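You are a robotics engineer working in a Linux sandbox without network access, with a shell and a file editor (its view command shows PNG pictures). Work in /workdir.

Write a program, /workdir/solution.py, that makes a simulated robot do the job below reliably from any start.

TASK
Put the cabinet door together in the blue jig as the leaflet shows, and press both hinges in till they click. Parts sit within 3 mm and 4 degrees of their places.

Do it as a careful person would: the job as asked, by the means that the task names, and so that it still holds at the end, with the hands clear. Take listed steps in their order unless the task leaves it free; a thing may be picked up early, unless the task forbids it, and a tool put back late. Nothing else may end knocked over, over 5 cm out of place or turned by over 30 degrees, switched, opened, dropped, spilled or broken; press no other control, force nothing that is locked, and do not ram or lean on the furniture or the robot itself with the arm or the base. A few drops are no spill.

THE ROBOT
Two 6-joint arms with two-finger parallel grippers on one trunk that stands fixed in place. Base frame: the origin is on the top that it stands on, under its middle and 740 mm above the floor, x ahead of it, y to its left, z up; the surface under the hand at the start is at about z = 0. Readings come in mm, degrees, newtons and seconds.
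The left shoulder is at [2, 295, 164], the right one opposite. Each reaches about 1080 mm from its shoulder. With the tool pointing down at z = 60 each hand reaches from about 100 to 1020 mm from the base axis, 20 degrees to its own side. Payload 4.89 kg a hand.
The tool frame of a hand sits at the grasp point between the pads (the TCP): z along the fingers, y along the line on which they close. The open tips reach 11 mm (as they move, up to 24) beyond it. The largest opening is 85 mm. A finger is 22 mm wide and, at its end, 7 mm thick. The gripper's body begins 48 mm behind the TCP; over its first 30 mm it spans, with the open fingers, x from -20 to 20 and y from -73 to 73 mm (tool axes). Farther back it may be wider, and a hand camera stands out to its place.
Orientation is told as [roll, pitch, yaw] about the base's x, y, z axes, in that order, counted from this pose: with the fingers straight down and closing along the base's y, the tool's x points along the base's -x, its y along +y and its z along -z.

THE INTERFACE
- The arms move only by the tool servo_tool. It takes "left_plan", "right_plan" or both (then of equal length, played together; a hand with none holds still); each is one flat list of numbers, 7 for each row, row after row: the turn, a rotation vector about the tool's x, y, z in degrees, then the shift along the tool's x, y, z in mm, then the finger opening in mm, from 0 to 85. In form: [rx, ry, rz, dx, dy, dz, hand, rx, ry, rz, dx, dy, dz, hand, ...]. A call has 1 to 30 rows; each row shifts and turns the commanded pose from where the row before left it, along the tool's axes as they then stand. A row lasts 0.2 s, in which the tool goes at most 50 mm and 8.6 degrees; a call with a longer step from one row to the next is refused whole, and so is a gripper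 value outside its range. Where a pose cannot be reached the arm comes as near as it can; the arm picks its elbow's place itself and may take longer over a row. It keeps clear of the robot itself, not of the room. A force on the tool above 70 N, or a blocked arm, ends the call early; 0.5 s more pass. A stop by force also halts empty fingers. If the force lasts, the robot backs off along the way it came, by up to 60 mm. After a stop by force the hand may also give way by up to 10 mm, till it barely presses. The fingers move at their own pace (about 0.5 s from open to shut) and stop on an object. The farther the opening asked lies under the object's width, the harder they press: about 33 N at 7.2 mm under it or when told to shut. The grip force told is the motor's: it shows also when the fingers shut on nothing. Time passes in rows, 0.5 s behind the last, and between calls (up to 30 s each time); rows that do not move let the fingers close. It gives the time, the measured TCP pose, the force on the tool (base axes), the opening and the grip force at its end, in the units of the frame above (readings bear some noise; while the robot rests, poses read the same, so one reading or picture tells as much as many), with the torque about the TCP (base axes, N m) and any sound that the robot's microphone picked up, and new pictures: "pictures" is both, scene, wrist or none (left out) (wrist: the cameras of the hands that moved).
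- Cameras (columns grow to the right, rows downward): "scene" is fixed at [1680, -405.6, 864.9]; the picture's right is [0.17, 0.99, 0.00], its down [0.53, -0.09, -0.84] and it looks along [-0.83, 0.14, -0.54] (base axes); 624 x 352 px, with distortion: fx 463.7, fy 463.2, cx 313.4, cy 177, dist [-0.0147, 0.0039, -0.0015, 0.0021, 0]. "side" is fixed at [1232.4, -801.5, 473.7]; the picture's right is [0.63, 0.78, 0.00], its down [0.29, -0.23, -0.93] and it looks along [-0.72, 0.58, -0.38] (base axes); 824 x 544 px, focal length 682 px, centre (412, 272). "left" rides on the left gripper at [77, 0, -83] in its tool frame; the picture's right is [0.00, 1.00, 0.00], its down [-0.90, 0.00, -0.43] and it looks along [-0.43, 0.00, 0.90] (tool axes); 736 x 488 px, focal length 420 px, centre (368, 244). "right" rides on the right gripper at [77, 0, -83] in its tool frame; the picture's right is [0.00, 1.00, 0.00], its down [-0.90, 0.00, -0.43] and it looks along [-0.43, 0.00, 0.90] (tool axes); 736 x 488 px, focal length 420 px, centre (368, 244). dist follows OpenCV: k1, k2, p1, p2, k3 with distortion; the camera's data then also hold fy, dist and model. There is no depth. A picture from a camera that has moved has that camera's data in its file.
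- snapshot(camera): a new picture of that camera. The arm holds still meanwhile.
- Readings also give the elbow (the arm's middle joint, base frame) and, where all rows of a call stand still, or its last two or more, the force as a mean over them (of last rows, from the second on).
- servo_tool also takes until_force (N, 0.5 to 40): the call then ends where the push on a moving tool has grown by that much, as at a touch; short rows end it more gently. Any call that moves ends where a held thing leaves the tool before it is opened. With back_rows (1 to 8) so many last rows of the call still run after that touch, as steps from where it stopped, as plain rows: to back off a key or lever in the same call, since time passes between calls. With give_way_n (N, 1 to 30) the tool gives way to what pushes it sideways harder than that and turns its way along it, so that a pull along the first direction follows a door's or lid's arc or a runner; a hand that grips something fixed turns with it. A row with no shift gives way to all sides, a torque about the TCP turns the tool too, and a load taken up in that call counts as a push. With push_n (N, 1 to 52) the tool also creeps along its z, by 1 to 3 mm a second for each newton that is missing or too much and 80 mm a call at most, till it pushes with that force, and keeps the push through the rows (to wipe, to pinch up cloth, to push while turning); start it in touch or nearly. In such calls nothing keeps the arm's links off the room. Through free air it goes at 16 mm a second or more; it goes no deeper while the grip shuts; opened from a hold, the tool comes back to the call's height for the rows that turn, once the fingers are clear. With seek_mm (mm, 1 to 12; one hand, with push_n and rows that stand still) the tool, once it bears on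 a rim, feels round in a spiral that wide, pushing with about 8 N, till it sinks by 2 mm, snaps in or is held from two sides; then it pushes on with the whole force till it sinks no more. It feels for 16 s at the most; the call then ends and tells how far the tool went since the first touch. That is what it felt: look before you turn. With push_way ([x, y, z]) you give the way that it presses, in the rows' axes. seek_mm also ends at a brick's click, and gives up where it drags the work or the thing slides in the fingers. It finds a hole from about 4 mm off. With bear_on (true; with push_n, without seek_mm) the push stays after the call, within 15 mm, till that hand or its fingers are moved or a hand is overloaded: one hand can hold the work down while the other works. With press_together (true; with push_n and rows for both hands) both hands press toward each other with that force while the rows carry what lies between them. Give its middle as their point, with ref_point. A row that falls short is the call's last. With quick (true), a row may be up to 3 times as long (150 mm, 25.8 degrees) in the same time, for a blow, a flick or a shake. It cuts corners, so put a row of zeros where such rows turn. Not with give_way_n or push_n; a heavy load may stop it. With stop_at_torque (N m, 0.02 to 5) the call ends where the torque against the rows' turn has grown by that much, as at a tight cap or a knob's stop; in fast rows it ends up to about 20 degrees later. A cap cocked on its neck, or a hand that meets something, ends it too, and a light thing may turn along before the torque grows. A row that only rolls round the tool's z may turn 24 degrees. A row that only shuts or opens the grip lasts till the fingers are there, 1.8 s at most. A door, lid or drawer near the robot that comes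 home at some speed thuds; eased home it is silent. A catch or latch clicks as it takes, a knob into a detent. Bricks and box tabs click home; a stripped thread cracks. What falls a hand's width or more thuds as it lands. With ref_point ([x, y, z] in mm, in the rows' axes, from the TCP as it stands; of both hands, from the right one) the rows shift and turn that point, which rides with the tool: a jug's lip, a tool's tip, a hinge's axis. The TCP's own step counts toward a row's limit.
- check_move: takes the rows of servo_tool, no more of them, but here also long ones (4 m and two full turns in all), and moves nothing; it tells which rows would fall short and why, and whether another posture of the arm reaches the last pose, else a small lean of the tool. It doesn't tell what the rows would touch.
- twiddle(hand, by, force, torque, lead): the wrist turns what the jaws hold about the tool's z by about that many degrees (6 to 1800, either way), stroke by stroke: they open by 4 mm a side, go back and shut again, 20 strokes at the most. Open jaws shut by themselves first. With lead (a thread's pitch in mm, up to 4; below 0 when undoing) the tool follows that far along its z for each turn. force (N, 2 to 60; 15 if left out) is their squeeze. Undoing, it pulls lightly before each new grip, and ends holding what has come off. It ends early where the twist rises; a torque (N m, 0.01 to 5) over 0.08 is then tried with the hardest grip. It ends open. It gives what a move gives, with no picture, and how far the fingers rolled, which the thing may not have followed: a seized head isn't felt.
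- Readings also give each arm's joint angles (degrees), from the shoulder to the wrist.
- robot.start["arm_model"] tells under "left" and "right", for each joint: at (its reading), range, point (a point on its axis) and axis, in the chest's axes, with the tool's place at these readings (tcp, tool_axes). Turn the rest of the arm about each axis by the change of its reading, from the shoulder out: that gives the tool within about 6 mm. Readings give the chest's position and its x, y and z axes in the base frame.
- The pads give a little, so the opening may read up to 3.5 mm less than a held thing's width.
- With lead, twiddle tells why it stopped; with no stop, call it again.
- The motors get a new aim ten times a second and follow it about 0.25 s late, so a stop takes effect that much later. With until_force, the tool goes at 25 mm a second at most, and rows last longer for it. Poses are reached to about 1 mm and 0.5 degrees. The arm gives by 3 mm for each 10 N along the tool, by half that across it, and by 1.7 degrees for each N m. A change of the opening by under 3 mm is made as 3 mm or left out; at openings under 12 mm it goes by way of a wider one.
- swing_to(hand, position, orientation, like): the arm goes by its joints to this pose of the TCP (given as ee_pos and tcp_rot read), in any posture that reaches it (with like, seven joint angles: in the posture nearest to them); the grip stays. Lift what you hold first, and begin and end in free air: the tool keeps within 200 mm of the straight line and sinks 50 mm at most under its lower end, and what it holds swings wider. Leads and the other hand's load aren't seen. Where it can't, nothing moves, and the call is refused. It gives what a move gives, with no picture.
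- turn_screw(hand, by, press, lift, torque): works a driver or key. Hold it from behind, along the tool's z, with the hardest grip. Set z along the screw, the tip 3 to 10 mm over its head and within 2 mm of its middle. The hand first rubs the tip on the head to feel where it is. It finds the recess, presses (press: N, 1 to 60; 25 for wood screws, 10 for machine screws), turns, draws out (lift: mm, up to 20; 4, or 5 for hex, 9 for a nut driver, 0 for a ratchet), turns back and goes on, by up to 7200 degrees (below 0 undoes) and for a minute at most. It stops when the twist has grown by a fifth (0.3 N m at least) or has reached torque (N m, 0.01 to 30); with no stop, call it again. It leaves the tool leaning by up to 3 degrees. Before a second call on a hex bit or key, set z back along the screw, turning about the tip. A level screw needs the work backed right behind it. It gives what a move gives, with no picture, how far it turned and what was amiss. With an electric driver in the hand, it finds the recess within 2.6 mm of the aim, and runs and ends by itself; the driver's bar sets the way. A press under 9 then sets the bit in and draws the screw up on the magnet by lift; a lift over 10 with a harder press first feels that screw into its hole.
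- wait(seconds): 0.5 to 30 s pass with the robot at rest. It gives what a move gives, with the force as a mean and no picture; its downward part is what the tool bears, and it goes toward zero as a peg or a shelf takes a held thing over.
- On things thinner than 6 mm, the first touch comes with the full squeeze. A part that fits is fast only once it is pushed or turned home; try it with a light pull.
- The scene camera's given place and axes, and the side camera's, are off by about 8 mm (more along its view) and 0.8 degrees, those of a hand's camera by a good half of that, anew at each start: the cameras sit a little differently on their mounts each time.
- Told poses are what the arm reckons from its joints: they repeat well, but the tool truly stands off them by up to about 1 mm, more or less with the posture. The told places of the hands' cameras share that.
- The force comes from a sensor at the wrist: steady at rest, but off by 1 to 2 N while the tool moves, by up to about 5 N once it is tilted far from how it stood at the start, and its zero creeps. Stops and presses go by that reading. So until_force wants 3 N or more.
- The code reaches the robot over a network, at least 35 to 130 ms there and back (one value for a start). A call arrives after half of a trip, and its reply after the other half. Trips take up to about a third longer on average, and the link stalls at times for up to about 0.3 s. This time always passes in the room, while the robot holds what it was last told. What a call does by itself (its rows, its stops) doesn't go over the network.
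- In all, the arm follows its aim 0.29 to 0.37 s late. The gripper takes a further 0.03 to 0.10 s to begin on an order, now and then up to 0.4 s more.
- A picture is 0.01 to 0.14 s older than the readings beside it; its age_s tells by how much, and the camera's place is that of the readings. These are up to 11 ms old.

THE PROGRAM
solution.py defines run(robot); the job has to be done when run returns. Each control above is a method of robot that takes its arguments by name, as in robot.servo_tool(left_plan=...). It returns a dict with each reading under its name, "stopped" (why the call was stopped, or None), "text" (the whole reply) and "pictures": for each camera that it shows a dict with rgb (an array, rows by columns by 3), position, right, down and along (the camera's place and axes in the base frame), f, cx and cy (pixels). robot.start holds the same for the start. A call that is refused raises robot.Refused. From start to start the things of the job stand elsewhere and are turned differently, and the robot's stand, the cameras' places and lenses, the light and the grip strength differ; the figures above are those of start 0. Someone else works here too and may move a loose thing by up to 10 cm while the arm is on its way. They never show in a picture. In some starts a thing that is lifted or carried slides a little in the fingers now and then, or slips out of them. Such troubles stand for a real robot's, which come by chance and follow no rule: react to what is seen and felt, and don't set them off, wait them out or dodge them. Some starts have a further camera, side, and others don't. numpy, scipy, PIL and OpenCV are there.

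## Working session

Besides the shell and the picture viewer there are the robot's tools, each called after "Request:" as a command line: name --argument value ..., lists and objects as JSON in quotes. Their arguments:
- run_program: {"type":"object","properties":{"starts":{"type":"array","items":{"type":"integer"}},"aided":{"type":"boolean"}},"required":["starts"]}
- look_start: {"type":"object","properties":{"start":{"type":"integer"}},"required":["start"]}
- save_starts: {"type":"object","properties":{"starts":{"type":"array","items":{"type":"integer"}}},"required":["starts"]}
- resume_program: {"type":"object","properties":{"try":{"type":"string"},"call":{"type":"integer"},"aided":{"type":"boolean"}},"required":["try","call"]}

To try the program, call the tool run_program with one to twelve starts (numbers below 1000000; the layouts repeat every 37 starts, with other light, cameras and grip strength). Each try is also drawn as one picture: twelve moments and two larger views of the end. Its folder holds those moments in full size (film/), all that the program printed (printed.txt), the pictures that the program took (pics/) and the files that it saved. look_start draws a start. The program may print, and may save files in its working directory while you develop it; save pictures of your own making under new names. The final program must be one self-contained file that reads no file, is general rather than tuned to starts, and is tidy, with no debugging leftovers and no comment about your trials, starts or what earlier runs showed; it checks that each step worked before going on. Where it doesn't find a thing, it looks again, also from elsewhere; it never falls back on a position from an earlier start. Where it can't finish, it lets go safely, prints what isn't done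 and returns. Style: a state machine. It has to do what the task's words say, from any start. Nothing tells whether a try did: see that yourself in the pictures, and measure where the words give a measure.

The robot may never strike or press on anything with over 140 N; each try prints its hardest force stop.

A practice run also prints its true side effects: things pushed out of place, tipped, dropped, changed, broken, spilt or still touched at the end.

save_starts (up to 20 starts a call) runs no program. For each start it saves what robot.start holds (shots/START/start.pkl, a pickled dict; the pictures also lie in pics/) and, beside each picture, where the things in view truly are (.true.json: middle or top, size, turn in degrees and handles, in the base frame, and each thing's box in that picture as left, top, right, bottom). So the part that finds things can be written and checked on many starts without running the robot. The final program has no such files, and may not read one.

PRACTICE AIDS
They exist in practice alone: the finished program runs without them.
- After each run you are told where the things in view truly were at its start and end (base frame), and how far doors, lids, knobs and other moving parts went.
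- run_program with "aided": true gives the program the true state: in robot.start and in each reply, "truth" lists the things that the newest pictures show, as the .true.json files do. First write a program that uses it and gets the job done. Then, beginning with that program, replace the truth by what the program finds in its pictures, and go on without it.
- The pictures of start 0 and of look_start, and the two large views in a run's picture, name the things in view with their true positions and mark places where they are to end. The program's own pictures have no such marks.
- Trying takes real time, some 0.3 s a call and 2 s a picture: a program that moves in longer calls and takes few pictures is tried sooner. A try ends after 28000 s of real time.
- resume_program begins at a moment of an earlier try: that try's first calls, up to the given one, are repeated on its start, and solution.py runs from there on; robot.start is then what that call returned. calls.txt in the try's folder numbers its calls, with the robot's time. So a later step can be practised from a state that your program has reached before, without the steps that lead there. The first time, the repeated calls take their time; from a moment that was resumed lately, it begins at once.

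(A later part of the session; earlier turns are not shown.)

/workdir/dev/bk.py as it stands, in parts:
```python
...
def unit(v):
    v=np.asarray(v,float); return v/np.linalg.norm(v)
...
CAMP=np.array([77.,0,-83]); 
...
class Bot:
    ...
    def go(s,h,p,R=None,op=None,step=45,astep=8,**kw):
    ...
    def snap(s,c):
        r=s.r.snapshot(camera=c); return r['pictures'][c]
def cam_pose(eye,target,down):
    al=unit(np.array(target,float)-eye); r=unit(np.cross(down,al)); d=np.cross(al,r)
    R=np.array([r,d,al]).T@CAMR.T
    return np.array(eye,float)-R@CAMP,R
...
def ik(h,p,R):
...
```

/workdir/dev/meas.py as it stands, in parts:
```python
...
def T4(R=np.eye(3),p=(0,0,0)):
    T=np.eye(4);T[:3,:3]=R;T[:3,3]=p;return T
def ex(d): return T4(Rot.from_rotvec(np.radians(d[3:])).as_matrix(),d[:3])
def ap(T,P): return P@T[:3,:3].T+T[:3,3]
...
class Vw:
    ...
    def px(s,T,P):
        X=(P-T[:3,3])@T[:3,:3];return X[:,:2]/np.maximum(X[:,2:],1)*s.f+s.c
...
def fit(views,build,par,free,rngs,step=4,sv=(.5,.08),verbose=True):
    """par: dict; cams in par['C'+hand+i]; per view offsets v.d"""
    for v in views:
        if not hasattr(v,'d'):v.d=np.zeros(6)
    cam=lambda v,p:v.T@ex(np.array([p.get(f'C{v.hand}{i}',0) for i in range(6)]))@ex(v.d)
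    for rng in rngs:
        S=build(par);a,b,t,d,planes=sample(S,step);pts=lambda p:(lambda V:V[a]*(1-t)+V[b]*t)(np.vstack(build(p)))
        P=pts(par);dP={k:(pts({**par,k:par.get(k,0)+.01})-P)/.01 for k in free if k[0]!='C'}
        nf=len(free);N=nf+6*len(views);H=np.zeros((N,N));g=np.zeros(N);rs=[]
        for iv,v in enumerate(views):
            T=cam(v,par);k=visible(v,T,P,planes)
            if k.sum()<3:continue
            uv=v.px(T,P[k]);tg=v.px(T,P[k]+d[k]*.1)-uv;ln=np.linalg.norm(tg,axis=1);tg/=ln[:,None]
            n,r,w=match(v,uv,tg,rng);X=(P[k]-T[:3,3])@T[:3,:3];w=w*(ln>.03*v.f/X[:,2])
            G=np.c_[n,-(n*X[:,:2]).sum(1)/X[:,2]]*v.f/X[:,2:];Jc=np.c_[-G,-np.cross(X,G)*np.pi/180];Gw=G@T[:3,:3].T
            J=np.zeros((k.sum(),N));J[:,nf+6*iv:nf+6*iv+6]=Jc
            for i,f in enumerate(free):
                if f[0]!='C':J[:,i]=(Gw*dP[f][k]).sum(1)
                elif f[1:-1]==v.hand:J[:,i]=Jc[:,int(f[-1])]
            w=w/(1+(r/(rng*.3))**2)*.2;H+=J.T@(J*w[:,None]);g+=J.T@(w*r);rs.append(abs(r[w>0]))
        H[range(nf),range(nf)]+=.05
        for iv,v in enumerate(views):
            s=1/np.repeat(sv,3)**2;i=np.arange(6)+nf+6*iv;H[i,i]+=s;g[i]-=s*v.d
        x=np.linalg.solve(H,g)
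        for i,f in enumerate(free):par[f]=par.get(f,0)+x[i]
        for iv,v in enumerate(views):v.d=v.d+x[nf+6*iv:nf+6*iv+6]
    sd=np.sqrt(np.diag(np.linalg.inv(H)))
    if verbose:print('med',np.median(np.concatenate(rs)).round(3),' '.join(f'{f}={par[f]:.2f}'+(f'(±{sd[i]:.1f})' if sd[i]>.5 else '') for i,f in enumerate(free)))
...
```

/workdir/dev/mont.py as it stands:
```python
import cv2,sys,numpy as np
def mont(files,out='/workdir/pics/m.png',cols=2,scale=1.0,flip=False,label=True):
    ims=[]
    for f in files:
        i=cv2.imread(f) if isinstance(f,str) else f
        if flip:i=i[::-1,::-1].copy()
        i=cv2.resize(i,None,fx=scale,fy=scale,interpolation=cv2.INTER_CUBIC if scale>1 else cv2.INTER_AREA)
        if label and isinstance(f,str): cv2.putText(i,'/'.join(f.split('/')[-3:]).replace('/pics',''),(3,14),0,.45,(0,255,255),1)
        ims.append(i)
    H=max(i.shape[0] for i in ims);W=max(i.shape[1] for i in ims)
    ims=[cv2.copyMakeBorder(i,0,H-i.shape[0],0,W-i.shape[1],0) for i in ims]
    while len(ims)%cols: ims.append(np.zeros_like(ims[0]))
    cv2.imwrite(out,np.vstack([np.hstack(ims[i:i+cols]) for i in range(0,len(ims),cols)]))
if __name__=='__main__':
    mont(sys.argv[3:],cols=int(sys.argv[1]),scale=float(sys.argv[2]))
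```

View /workdir/pics/m.png

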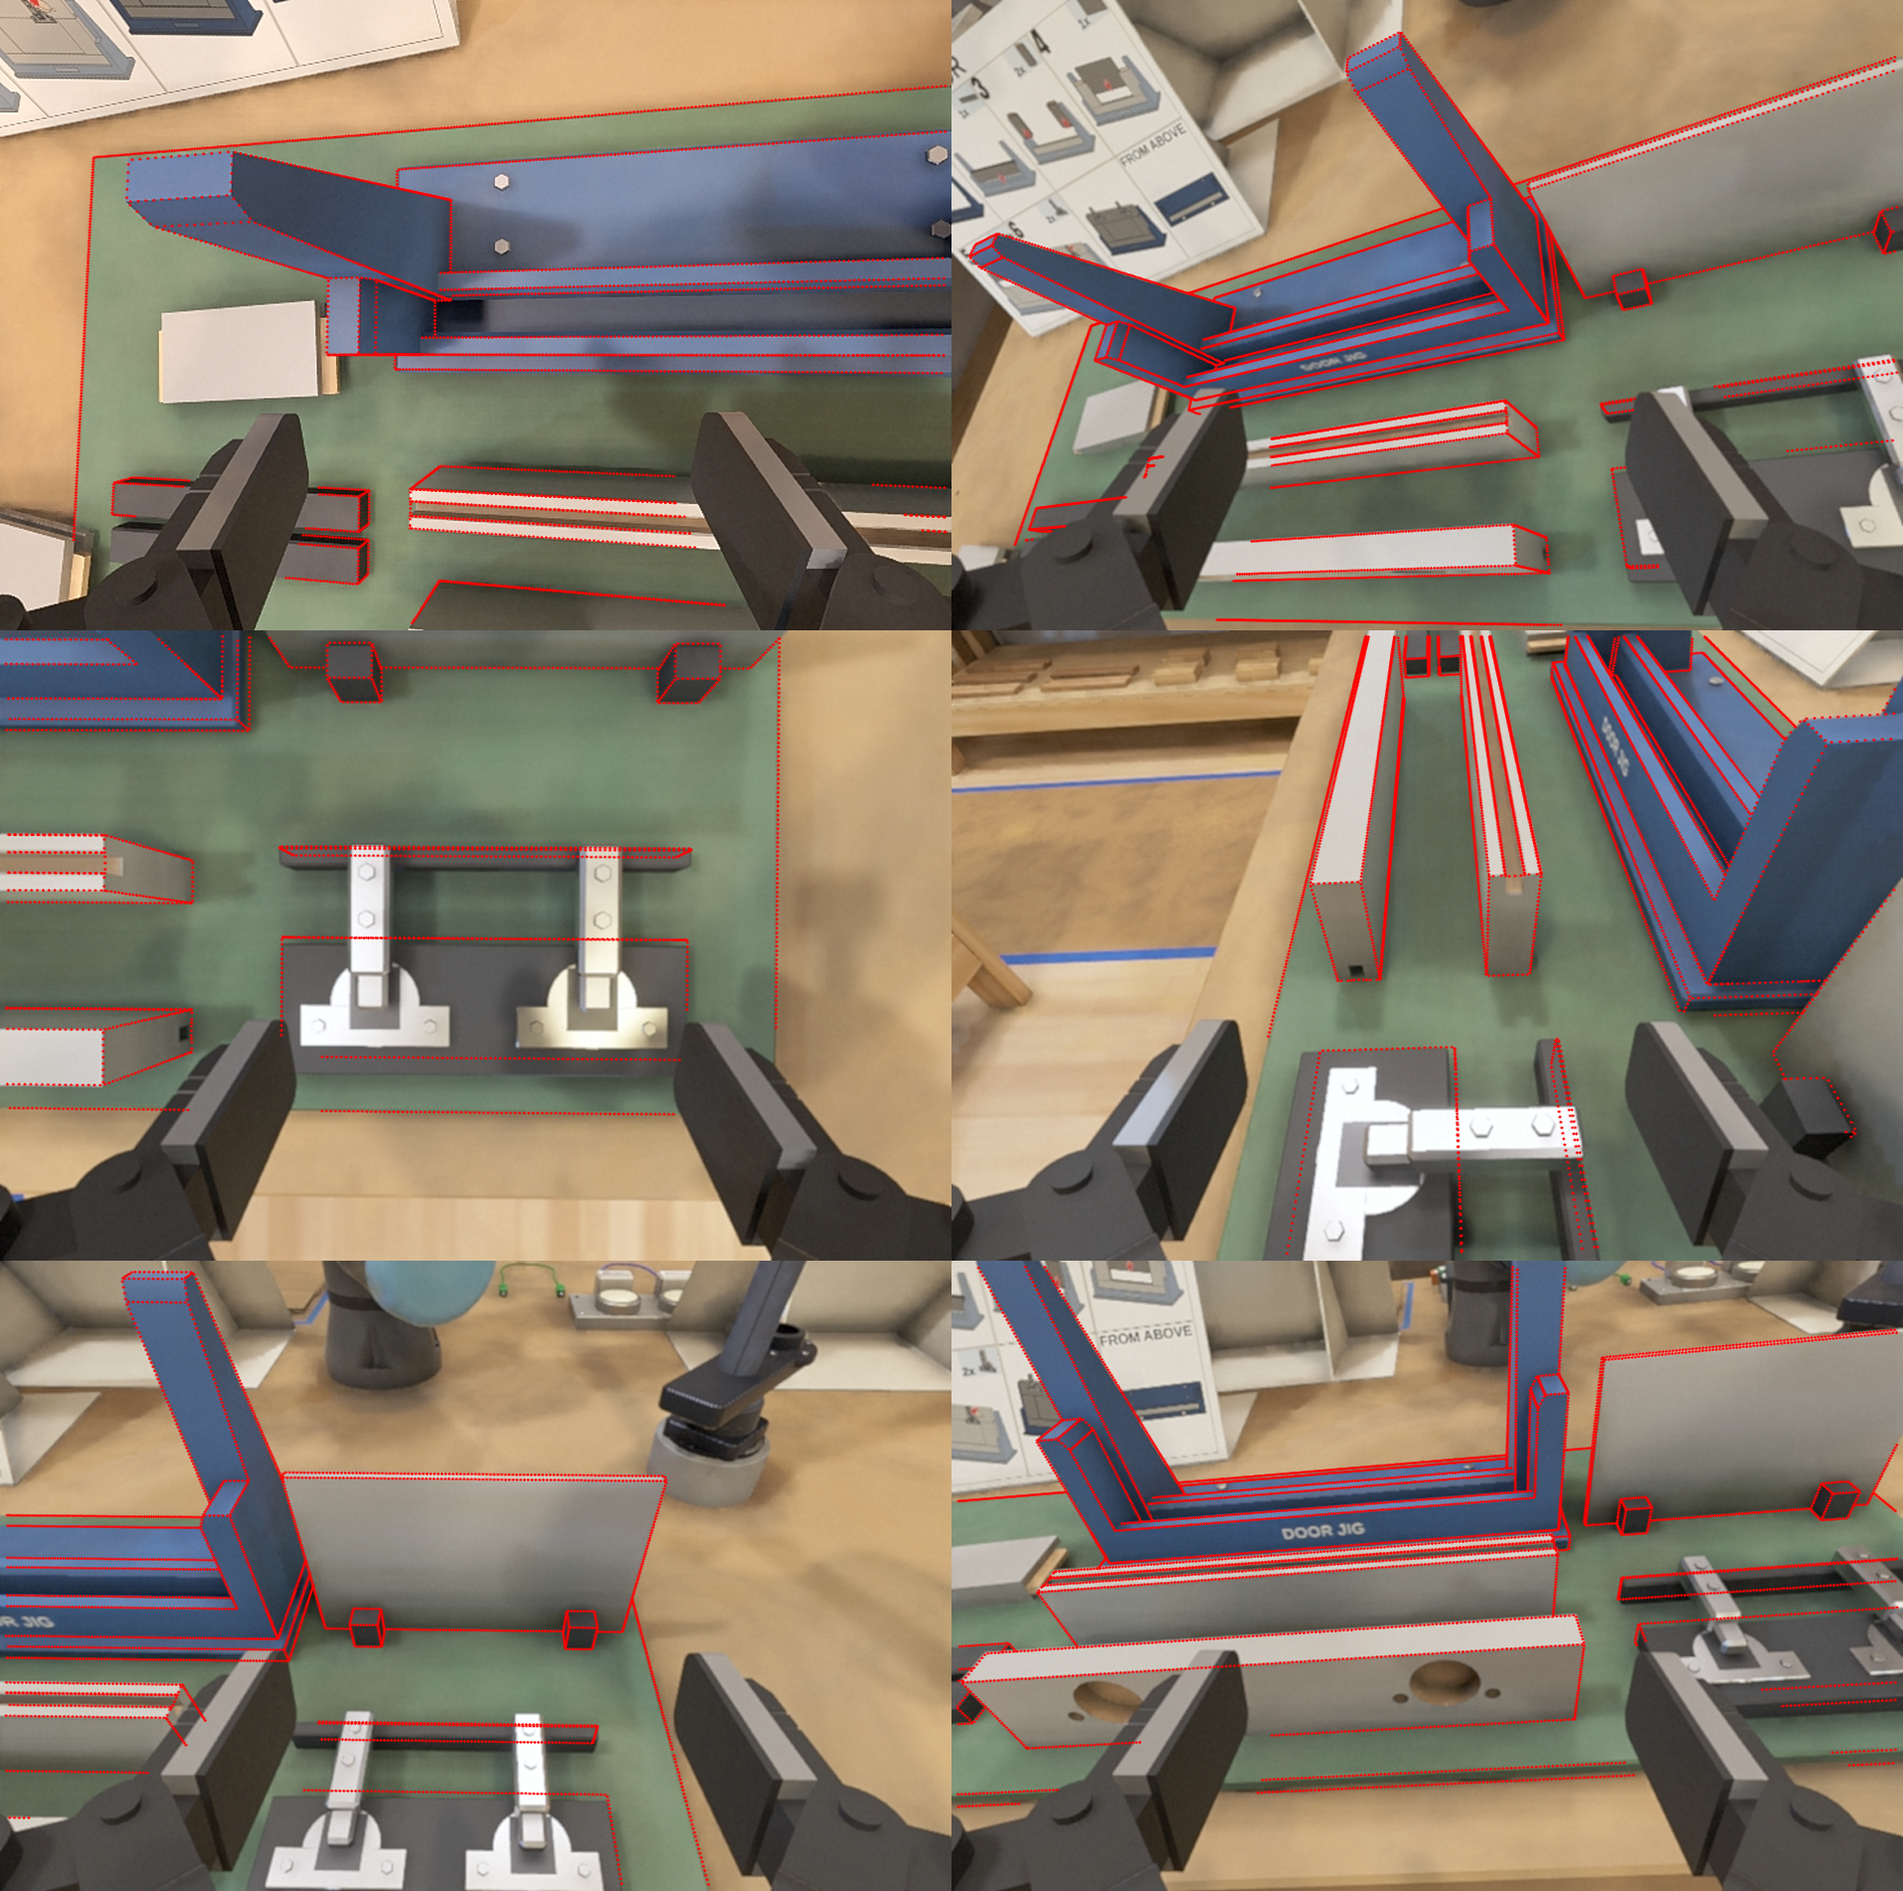

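```bash
cd /workdir; cat > dev/e3.py <<'E'
def run(robot):
    b=Bot(robot)
    O=np.array([534.7,-187.1,0]);U=unit([-1,1,0]);V=unit([-1,-1,0]);Z=np.array([0,0,1.]);X=np.array([1.,0,0]);Y=np.array([0,1.,0])
    def W(u,v,z): return O+U*u+V*v+Z*z
    def fr(z,x): z=unit(z);y=unit(np.cross(z,x));return np.array([np.cross(y,z),y,z]).T
    def look(h,e,t,d,op=85):
        p,R=cam_pose(np.array(e,float),np.array(t,float),d)
        if not ik(h,p,R): print('no ik',h,e,t); return
        b.go(h,p,R,op=op); b.snap(h)
    R=fr(-Z,V)
    b.go('left',W(235,-93,200),R)
    for op in(85,70,57,40,30,19,14,0):
        b.go('left',W(235,-93,200),R,op=op);b.go('left',W(235,-93,200),R,op=op);b.snap('left')
    b.go('left',W(235,-93,100),R,op=35)
    b.go('left',W(235,-93,55),R,step=15);b.snap('left')
    b.go('left',W(235,-93,55),R,op=0);print(b.last['text']);b.snap('left')
    b.go('left',W(235,-93,150),R,step=15);b.snap('left')
    P=np.array([560,-20,400.])
    b.go('left',P+[0,40,0],fr(-Y,Z));b.snap('left')
    b.go('left',P,fr(-Y,Z));b.snap('left')
    T=P-Y*25+Z*15
    look('right',T+[0,-150,30],T,-Z)
    look('right',T+[-80,-110,30],T,-Z)
    look('right',T+[-30,-90,100],T,-Z)
    look('right',T+[0,-250,150],T+Y*50,-Z)
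    b.go('left',P,fr(-X*0.2-Z,-Y));b.snap('left');T=P-Z*25-Y*15
    look('right',T+[0,-160,30],T,-Z)
    b.go('left',P,fr(-Z,-X));b.snap('left');T=P-Z*25-X*15
    look('right',T+[0,-140,0],T,-Z)
    look('right',T+[0,-330,90],T+Z*90,-Z)
    b.go('left',P,fr(-Z,Y));b.snap('left');T=P-Z*25
    look('right',T+[0,-330,90],T+Z*90,-Z)
    look('right',T+[0,-140,0],T,-Z)
    b.go('left',[450,200,400],fr(-Z,-X))
    b.go('right',[600,-350,300],fr(-Z,-X))
    a=np.radians(-132);L=np.array([-np.sin(a),np.cos(a),0]);L=L*np.sign(-L[0])
    C=np.array([715,-395,0.])+L*25
    b.go('right',C+Z*150,fr(-Z,L));b.go('right',C+Z*34,step=20);b.snap('right');b.go('right',C+Z*34,op=0);print(b.last['text']);b.snap('right')
    b.go('right',C+Z*350,step=30);b.snap('right')
    P=np.array([560,-180,400.]);b.go('right',P,fr(Y,Z));b.snap('right');T=P-Z*30+Y*12
    look('left',T+[0,180,0],T,-Z)
    look('left',T+[-120,110,0],T,-Z)
    look('left',T+[100,130,0],T,-Z)
    look('left',T+[0,90,150],T+Z*30,-Z)
E
cat dev/bk.py dev/e3.py > solution.py
```

```text
(no output)
```

Request:
run_program --starts '[22]' --aided true

```text
start 22: the program ran to its end; ended at 88 s after 79 calls; force stops 0; side effects: door hinge1 on the floor; door rail1 is still touched; picture: runs/005_start22/film.png
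truly, at the start (base frame, mm): plain stile middle [575.0, -146.0, 41.0], turned 135.0 degrees; tenoned rail middle [715.0, -395.0, 22.0], turned -132.0 degrees; tenoned rail middle [938.0, -414.0, 17.0], turned -139.0 degrees; door panel middle [297.0, -7.0, 74.0], turned 135.0 degrees; bored stile middle [622.0, -99.0, 41.0], turned -45.0 degrees; press-in hinge middle [429.0, 40.0, 29.0], turned -45.0 degrees; press-in hinge middle [365.0, 104.0, 29.0], turned -45.0 degrees; door jig middle [484.0, -237.0, 119.0], turned 135.0 degrees; door leaflet middle [579.0, -649.0, 133.0], turned 140.0 degrees; door kit board middle [534.0, -187.0, 17.0], turned 135.0 degrees
truly, at the end (base frame, mm): plain stile middle [575.0, -146.0, 41.0], turned 135.0 degrees; tenoned rail middle [561.0, -162.0, 374.0], turned -180.0 degrees; tenoned rail middle [938.0, -414.0, 17.0], turned -139.0 degrees; door panel middle [297.0, -7.0, 74.0], turned 135.0 degrees; bored stile middle [622.0, -99.0, 41.0], turned -45.0 degrees; press-in hinge middle [982.0, 391.0, -723.0], turned -3.0 degrees; press-in hinge middle [365.0, 104.0, 29.0], turned -45.0 degrees; door jig middle [484.0, -236.0, 119.0], turned 135.0 degrees; door kit board middle [533.0, -187.0, 17.0], turned 135.0 degrees
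 [0.4, -0.7, -0.5] op 15.9 stop None J [12.0, -8.3, 0.0, 90.1, 81.8, 90.0, 11.9] t 62.2
go right [ 600 -350  300] err [ 0.6  0.4 -0.6] [ 0.2  0.2 -0. ] F [-0.1, 0.5, 0.5] op 85.2 stop None J [-6.9, 5.4, 0.0, 91.2, 96.4, 89.8, -6.9] t 66.5
go right [ 696.4 -378.3  150. ] err [ 0.3  0.2 -0.5] [ 0.2 -0.3  0.3] F [-0.4, 0.9, 0.4] op 85.2 stop None J [-8.4, 23.1, 0.0, 91.7, 115.0, 89.8, 33.3] t 68.5
go right [ 696.4 -378.3   34. ] err [-0.8  0.2  5.4] [ 0.7  0.8 -0. ] F [-5.3, 3.1, 14.6] op 85.2 stop None J [-8.7, 31.1, 0.0, 97.7, 128.1, 89.2, 33.0] t 70.4
go right [ 696.4 -378.3   34. ] err [ 0.1 -0.2  6. ] [-0.3 -0.2  0.1] F [-10.4, 2.8, 27.4] op 56.8 stop None J [-8.6, 31.1, 0.0, 97.7, 128.2, 89.4, 33.0] t 72.3
time_s: 72.3
left_ee_pos: [449.7, 200.5, 400.0]
left_tcp_rot: [0.0, -0.1, -0.2]
left_ft_force: [0.3, -0.8, -0.8]
left_ft_torque: [0.11, 0.02, 0.0]
left_opening: 15.9
left_gripper_force: 34.1
left_joint angles: [12.0, -8.3, 0.0, 89.9, 81.7, 90.1, 11.8]
left_elbow: [-1.2, 426.1, 585.1]
right_ee_pos: [696.5, -378.5, 40.0]
right_tcp_rot: [0.2, 0.7, -41.6]
right_ft_force: [-10.4, 2.8, 27.4]
right_ft_torque: [0.35, 0.47, 0.0]
right_opening: 56.8
right_gripper_force: 33.6
right_joint angles: [-8.6, 31.1, 0.0, 97.7, 128.2, 89.4, 33.0]
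right_elbow: [277.9, -446.0, 527.9]
right joints allow a turn about the tool's z of: [140.0, -200.0]
chest position: [-0.2, 0.1, 163.9]
chest axes: [[1.0, 0.0, 0.0006], [0.0, 1.0, -0.0003], [-0.0006, 0.0003, 1.0]]
hardest press of base, trunk or arm so far: 33 N
stops so far: 2
go right [ 696.4 -378.3  350. ] err [ -2.7   3.3 -10.9] [-0.7 -0.5  0. ] F [0.3, 0.3, -0.9] op 56.8 stop None J [-8.1, 17.7, 0.0, 70.6, 88.3, 90.1, 33.6] t 75.3
go right [ 560. -180.  400.] err [ 1.  -0.2  0.2] [-0.3 -0.2 -0.2] F [2.0, 1.5, -0.5] op 56.8 stop None J [-15.8, 13.0, 0.0, 88.3, 12.3, 15.6, 0.8] t 78.8
go left [560. -96. 336.] err [-13.9  39.9   7.7] [ 12.  -11.4  -7.6] F [-9.7, -3.0, -3.4] op 85.2 stop None J [11.4, 47.3, 0.0, 67.2, -67.0, 12.3, -102.3] t 82.9
go left [ 519.6 -131.   336. ] err [26.5 75.3  7.8] [ 15.7  -6.2 -54.6] F [-9.4, -3.6, -3.7] op 85.2 stop None J [11.4, 47.4, 0.0, 67.2, -66.7, 12.8, -102.2] t 84.0
go left [ 594.2 -123.6  336. ] err [-8.9 11.4  1.9] [ 1.3 -2.1  4.8] F [-9.3, -1.9, -5.2] op 85.2 stop None J [17.6, 79.9, 0.0, 1.7, -66.2, 27.7, -55.6] t 85.8
go left [ 560.  -115.6  413.2] err [ 14.4   2.1 -41.7] [-27.8   7.4 -16.9] F [-8.6, -2.6, -4.7] op 85.2 stop None J [15.6, 42.9, 0.0, 48.9, -16.9, 2.6, -15.7] t 87.8
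```

```bash
cd /workdir; cut -c1-210 runs/005_start22/printed.txt | sed -n 17,100p | grep -e '^go' -e 'no ik' | head -32; f=$(ls runs/005_start22/pics/*.png | grep -v 000_ ); echo $f | xargs -n1 basename | tr '\n' ' '; python3 dev/mont.py 5 0.52 $f
```

```text
go left [434.3  44.8 200. ] err [ 0.7 -0.3  0.4] [0.4 0.1 0.4] F [0.3, -0.3, -0.3] op 0.0 stop None J [30.6, 6.7, 0.0, 104.7, 111.3, 90.3, 75.9] t 20.7
go left [434.3  44.8 100. ] err [ 0.4  0.2 -1. ] [-0.1 -0.2 -0.1] F [0.1, -0.5, 0.2] op 34.8 stop None J [30.4, 13.5, 0.0, 113.6, 127.3, 90.0, 75.3] t 22.1
go left [434.3  44.8  55. ] err [-0.2 -0.   0.1] [ 0.1 -0.1 -0.1] F [0.3, -0.3, 0.3] op 34.8 stop None J [30.4, 17.8, 0.0, 116.1, 133.9, 90.0, 75.4] t 23.4
go left [434.3  44.8  55. ] err [-0.2  0.1  0.4] [ 0.1 -0.1 -0.1] F [-0.3, -0.3, 0.8] op 15.9 stop None J [30.4, 17.7, 0.0, 116.1, 133.9, 90.0, 75.4] t 24.5
go left [434.3  44.8 150. ] err [-0.2  0.6 -0.7] [ 0.   0.  -0.1] F [-0.1, -0.6, -1.3] op 15.9 stop None J [30.4, 9.5, 0.0, 109.8, 119.3, 90.0, 75.3] t 26.8
go left [560.  20. 400.] err [-3.6  1.4 -7.1] [ 2.6 -1.1 -1.1] F [-8.4, -3.9, -3.4] op 15.9 stop None J [2.6, 13.6, 0.0, 111.3, 155.7, 3.1, 119.8] t 30.7
go left [560. -20. 400.] err [ 0.2 -0.3  0.5] [ 0.8 -0.3 -0.1] F [-8.8, -3.6, -3.6] op 15.9 stop None J [7.2, 27.9, 0.0, 99.1, 211.1, 7.1, 174.0] t 32.4
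go right [560.  -95.8 390.5] err [0.6 0.2 0.7] [-0.3  0.  -0.2] F [1.6, 0.8, 0.1] op 85.2 stop None J [-5.2, 32.0, 0.0, 81.8, -46.9, 14.7, -70.1] t 36.6
go right [537.7 -75.6 388.6] err [ 17.9 -16.7   1.5] [ 1.  -0.6 29.1] F [1.5, 1.6, -0.4] op 85.2 stop None J [-4.9, 31.9, 0.0, 90.1, -65.9, 14.2, -98.3] t 37.9
go right [545.7 -87.9 413.3] err [  9.   -5.2 -23. ] [33.5 -7.2 11.1] F [1.4, 0.8, 0.0] op 85.2 stop None J [-5.1, 31.3, 0.0, 90.2, -66.3, 13.3, -97.7] t 38.9
go right [ 560.  -213.6  486.3] err [-0.5 -0.2 -0.5] [ 0.2 -0.   0. ] F [0.8, 1.1, -0.8] op 85.2 stop None J [-19.6, 11.6, 0.0, 77.0, 1.6, 19.6, 2.8] t 40.7
go left [560. -20. 400.] err [-0.1  0.   0. ] [-0.8  0.3  0.1] F [-0.8, 0.4, -1.4] op 15.9 stop None J [27.5, 31.0, 0.0, 40.3, 61.4, 84.0, 117.1] t 44.3
go right [560.  -95.1 351.7] err [ 0.8 -0.3 -0.2] [-0.1 -0.2 -0.1] F [2.1, 1.0, 0.7] op 85.2 stop None J [-5.0, 34.9, 0.0, 84.2, -42.6, 15.5, -71.3] t 46.3
go left [560. -20. 400.] err [ 0.5 -1.1 -0.5] [0.1 0.  0.2] F [0.1, -0.5, -0.7] op 15.9 stop None J [29.8, 23.9, 0.0, 53.0, 76.8, 90.1, 30.0] t 49.5
go right [545. -52. 341.] err [ 1.7 -4.1  4.2] [-1.3 -0.5 -0.3] F [1.3, 1.5, -0.3] op 85.2 stop stopped in row 2 (right hand): the arm was blocked (forearm on something outside); the commanded pose is now the m
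go right [ 545. -242.  431.] err [-0.6  0.3  0.1] [-0.3 -0.3 -0.1] F [2.0, 1.2, -0.1] op 85.2 stop None J [-20.8, 26.3, 0.0, 87.3, -29.3, 32.2, -48.4] t 52.8
go left [560. -20. 400.] err [ 0.2  0.4 -1. ] [0.1 0.1 0.1] F [0.1, -0.3, -0.6] op 15.9 stop None J [29.7, 23.7, 0.0, 53.3, 76.8, 90.0, -60.2] t 56.1
go right [ 560. -242.  431.] err [ 0.1  0.1 -0.4] [-0.1  0.1  0. ] F [1.5, 1.3, 0.5] op 85.2 stop None J [-20.1, 28.5, 0.0, 84.2, -31.2, 31.9, -49.2] t 57.1
go right [560. -52. 341.] err [  1.7 -47.9  27.5] [-0.3 -0.3 -0.2] F [1.8, 0.7, 0.2] op 85.2 stop stopped in row 5 (right hand): the arm was blocked; the commanded pose is now the measured one J [-3.8, 38.7, 0.
go left [450 200 400] err [-0.4  0.5 -0.6] [-0.  -0.1 -0.1] F [0.4, -0.7, -0.5] op 15.9 stop None J [12.0, -8.3, 0.0, 90.1, 81.8, 90.0, 11.9] t 62.2
go right [ 600 -350  300] err [ 0.6  0.4 -0.6] [ 0.2  0.2 -0. ] F [-0.1, 0.5, 0.5] op 85.2 stop None J [-6.9, 5.4, 0.0, 91.2, 96.4, 89.8, -6.9] t 66.5
go right [ 696.4 -378.3  150. ] err [ 0.3  0.2 -0.5] [ 0.2 -0.3  0.3] F [-0.4, 0.9, 0.4] op 85.2 stop None J [-8.4, 23.1, 0.0, 91.7, 115.0, 89.8, 33.3] t 68.5
go right [ 696.4 -378.3   34. ] err [-0.8  0.2  5.4] [ 0.7  0.8 -0. ] F [-5.3, 3.1, 14.6] op 85.2 stop None J [-8.7, 31.1, 0.0, 97.7, 128.1, 89.2, 33.0] t 70.4
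go right [ 696.4 -378.3   34. ] err [ 0.1 -0.2  6. ] [-0.3 -0.2  0.1] F [-10.4, 2.8, 27.4] op 56.8 stop None J [-8.6, 31.1, 0.0, 97.7, 128.2, 89.4, 33.0] t 72.3
go right [ 696.4 -378.3  350. ] err [ -2.7   3.3 -10.9] [-0.7 -0.5  0. ] F [0.3, 0.3, -0.9] op 56.8 stop None J [-8.1, 17.7, 0.0, 70.6, 88.3, 90.1, 33.6] t 75.3
go right [ 560. -180.  400.] err [ 1.  -0.2  0.2] [-0.3 -0.2 -0.2] F [2.0, 1.5, -0.5] op 56.8 stop None J [-15.8, 13.0, 0.0, 88.3, 12.3, 15.6, 0.8] t 78.8
go left [560. -96. 336.] err [-13.9  39.9   7.7] [ 12.  -11.4  -7.6] F [-9.7, -3.0, -3.4] op 85.2 stop None J [11.4, 47.3, 0.0, 67.2, -67.0, 12.3, -102.3] t 82.9
go left [ 519.6 -131.   336. ] err [26.5 75.3  7.8] [ 15.7  -6.2 -54.6] F [-9.4, -3.6, -3.7] op 85.2 stop None J [11.4, 47.4, 0.0, 67.2, -66.7, 12.8, -102.2] t 84.0
go left [ 594.2 -123.6  336. ] err [-8.9 11.4  1.9] [ 1.3 -2.1  4.8] F [-9.3, -1.9, -5.2] op 85.2 stop None J [17.6, 79.9, 0.0, 1.7, -66.2, 27.7, -55.6] t 85.8
go left [ 560.  -115.6  413.2] err [ 14.4   2.1 -41.7] [-27.8   7.4 -16.9] F [-8.6, -2.6, -4.7] op 85.2 stop None J [15.6, 42.9, 0.0, 48.9, -16.9, 2.6, -15.7] t 87.8
004_left.png 008_left.png 011_left.png 014_left.png 018_left.png 021_left.png 025_left.png 028_left.png 032_left.png 034_left.png 036_left.png 039_left.png 041_left.png 044_right.png 046_right.png 048_right.png 050_right.png 053_left.png 055_right.png 058_left.png 060_right.png 062_right.png 065_left.png 067_right.png 069_right.png 076_right.png 078_right.png 081_right.png 083_right.png 086_left.png 088_left.png 090_left.png 092_left.png 
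```

View /workdir/pics/m.png

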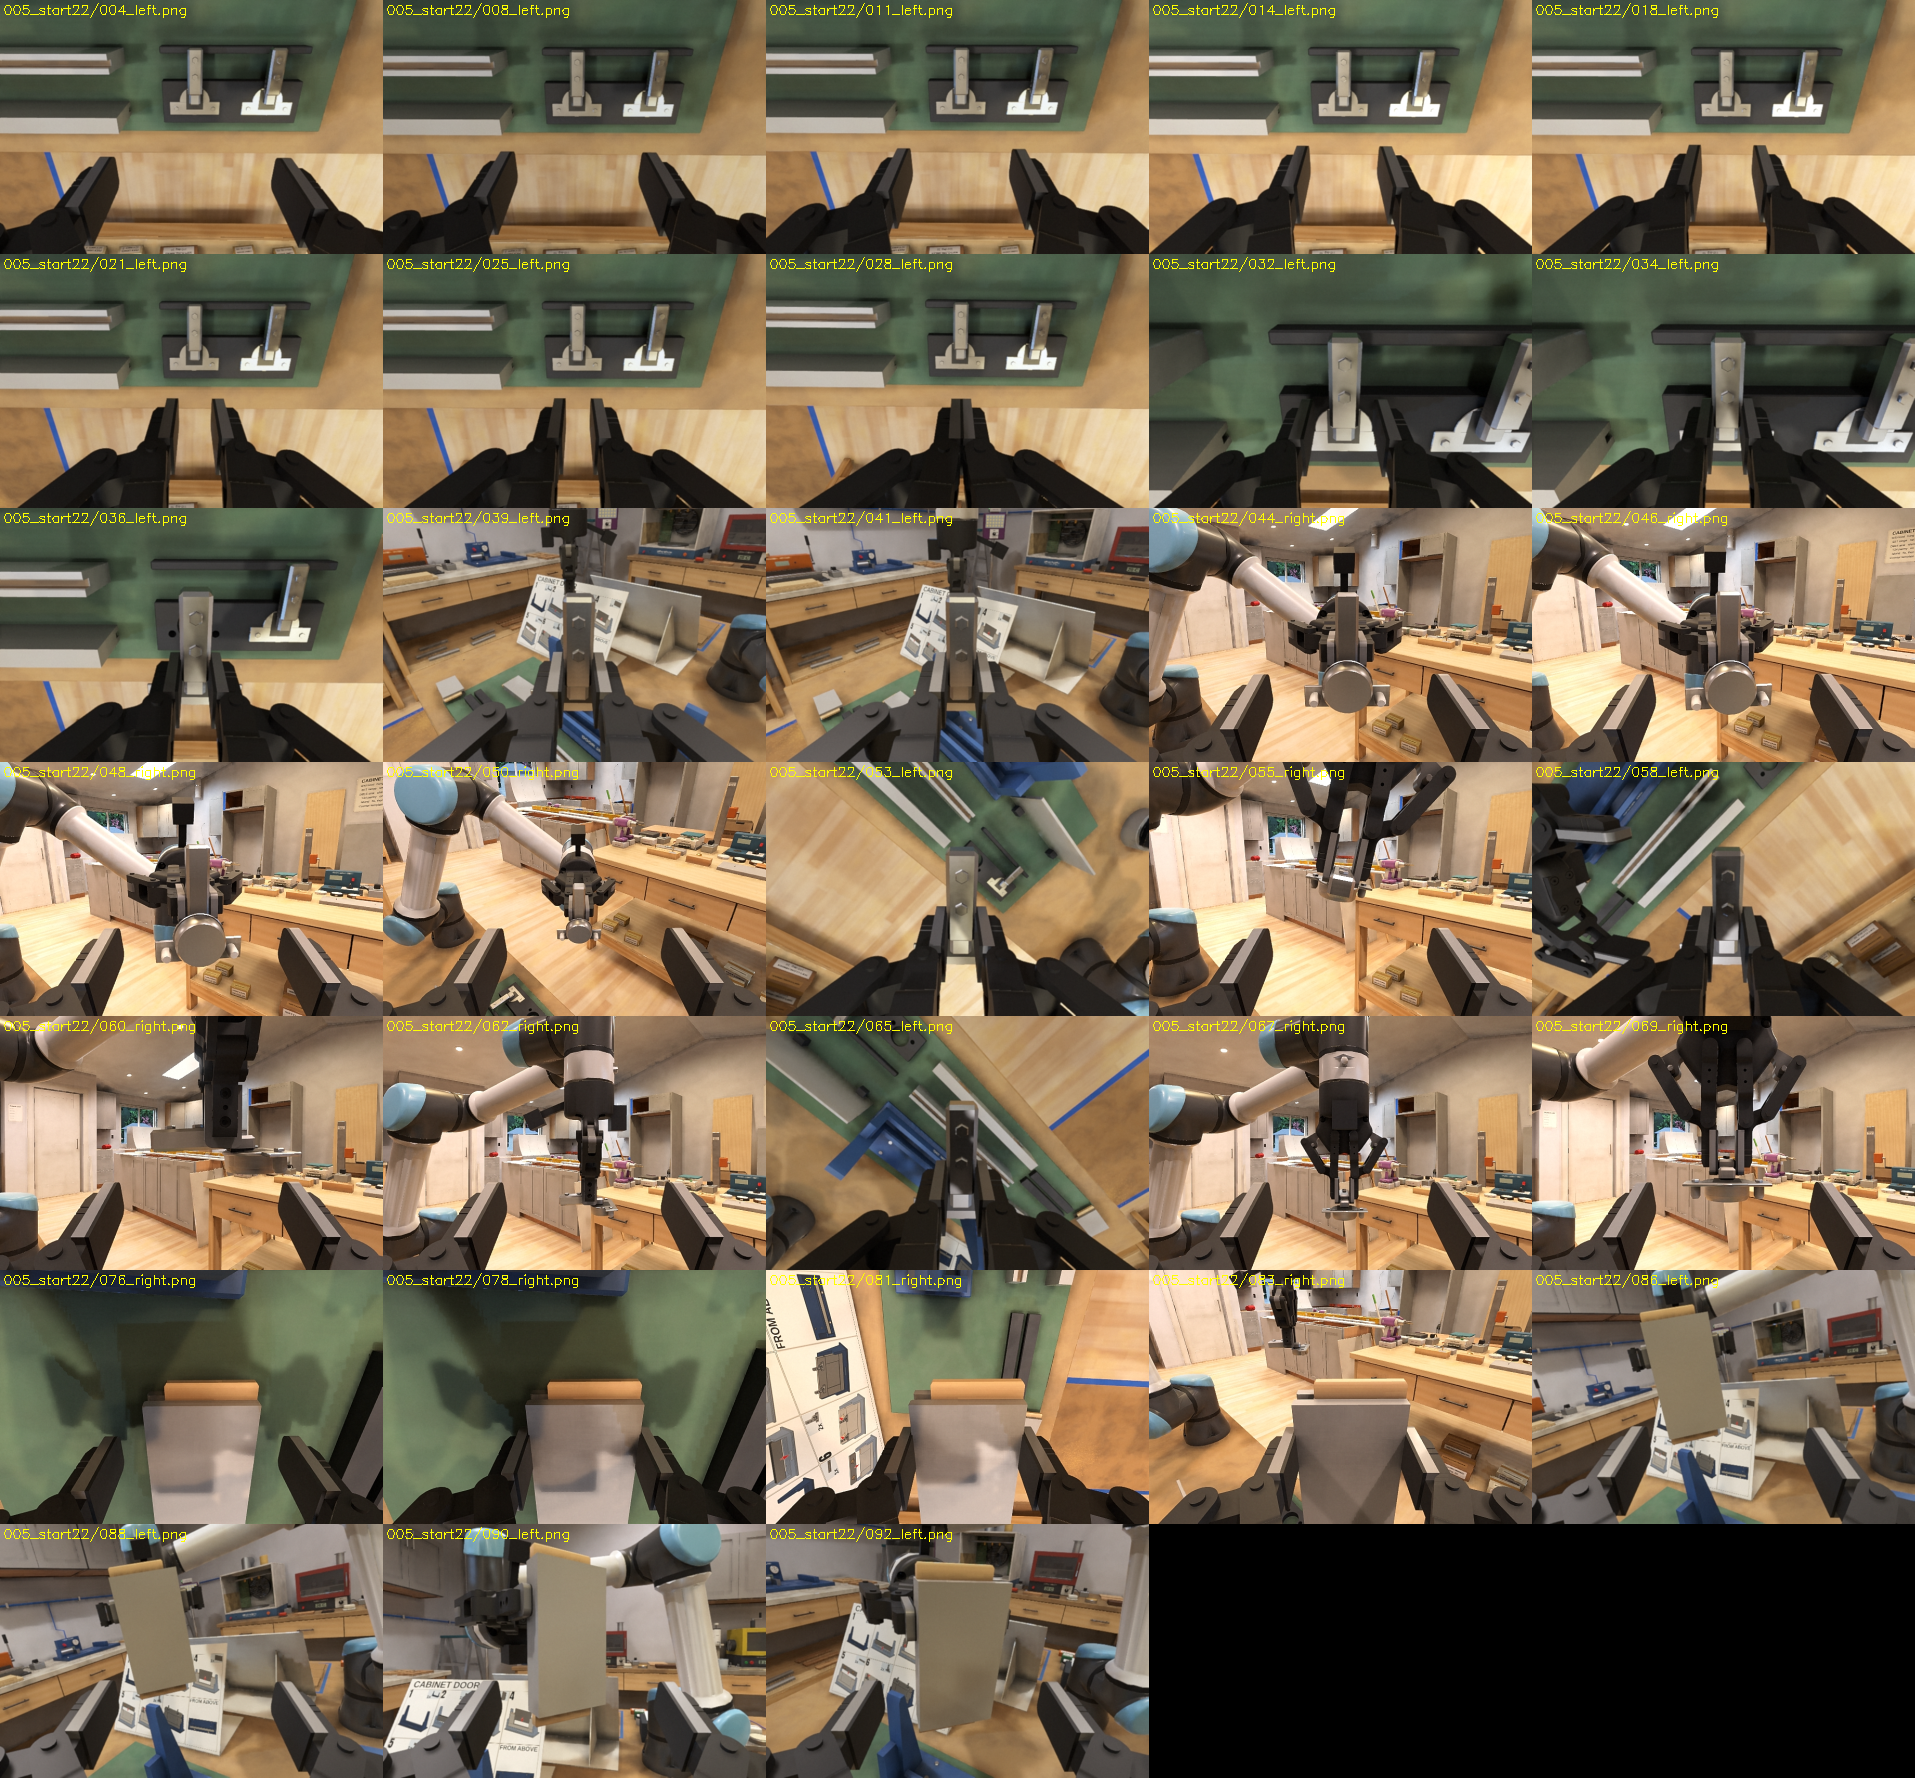

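```bash
cd /workdir/dev; cat > m2.py <<'E'
from meas import *
from mont import mont
import pickle
P0,_=pickle.load(open('m1b.pkl','rb'))
D='../runs/005_start22/pics/'
def camT(v): return v.T@ex(np.array([P0[f'C{v.hand}{i}'] for i in range(6)]))
def toolT(n): return Vw(D+n+'.png').T@np.linalg.inv(T4(CAMR,CAMP))
def rect(v,T,ax,val,r0,r1,sc=6,tick=10,gam=.6):
    """image on the plane axis ax=val of frame T"""
    a,b=[i for i in range(3) if i!=ax]
    A,B=np.meshgrid(np.arange(r0[0],r0[1],1/sc),np.arange(r1[0],r1[1],1/sc));P=np.zeros(A.shape+(3,));P[...,a]=A;P[...,b]=B;P[...,ax]=val
    uv=v.px(camT(v),ap(T,P.reshape(-1,3))).reshape(A.shape+(2,)).astype(np.float32)
    im=cv2.remap((255*(v.im/255.)**gam).astype(np.uint8),uv[...,0],uv[...,1],cv2.INTER_CUBIC)
    for x in range(int(np.ceil(r0[0]/tick))*tick,r0[1],tick):
        cv2.putText(im,str(x),(int((x-r0[0])*sc)-8,12),0,.4,(255,0,0),1)
        for y in range(int(np.ceil(r1[0]/tick))*tick,r1[1],tick):
            cv2.circle(im,(int((x-r0[0])*sc),int((y-r1[0])*sc)),1,(0,255,0),-1);cv2.putText(im,str(y),(0,int((y-r1[0])*sc)+4),0,.4,(255,0,0),1)
    return im
if __name__=='__main__':
  mont([rect(Vw(D+'060_right.png'),toolT('058_left'),1,-8,(-50,60),(-30,55),8),
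   rect(Vw(D+'044_right.png'),toolT('041_left'),2,28,(-50,60),(-42,43),8),
   rect(Vw(D+'062_right.png'),toolT('058_left'),1,0,(-110,130),(-190,50),3.6,20,.45),
   rect(Vw(D+'067_right.png'),toolT('065_left'),0,0,(-120,120),(-190,50),3.6,20,.45)])
E
python3 m2.py
```

```text
(no output)
```

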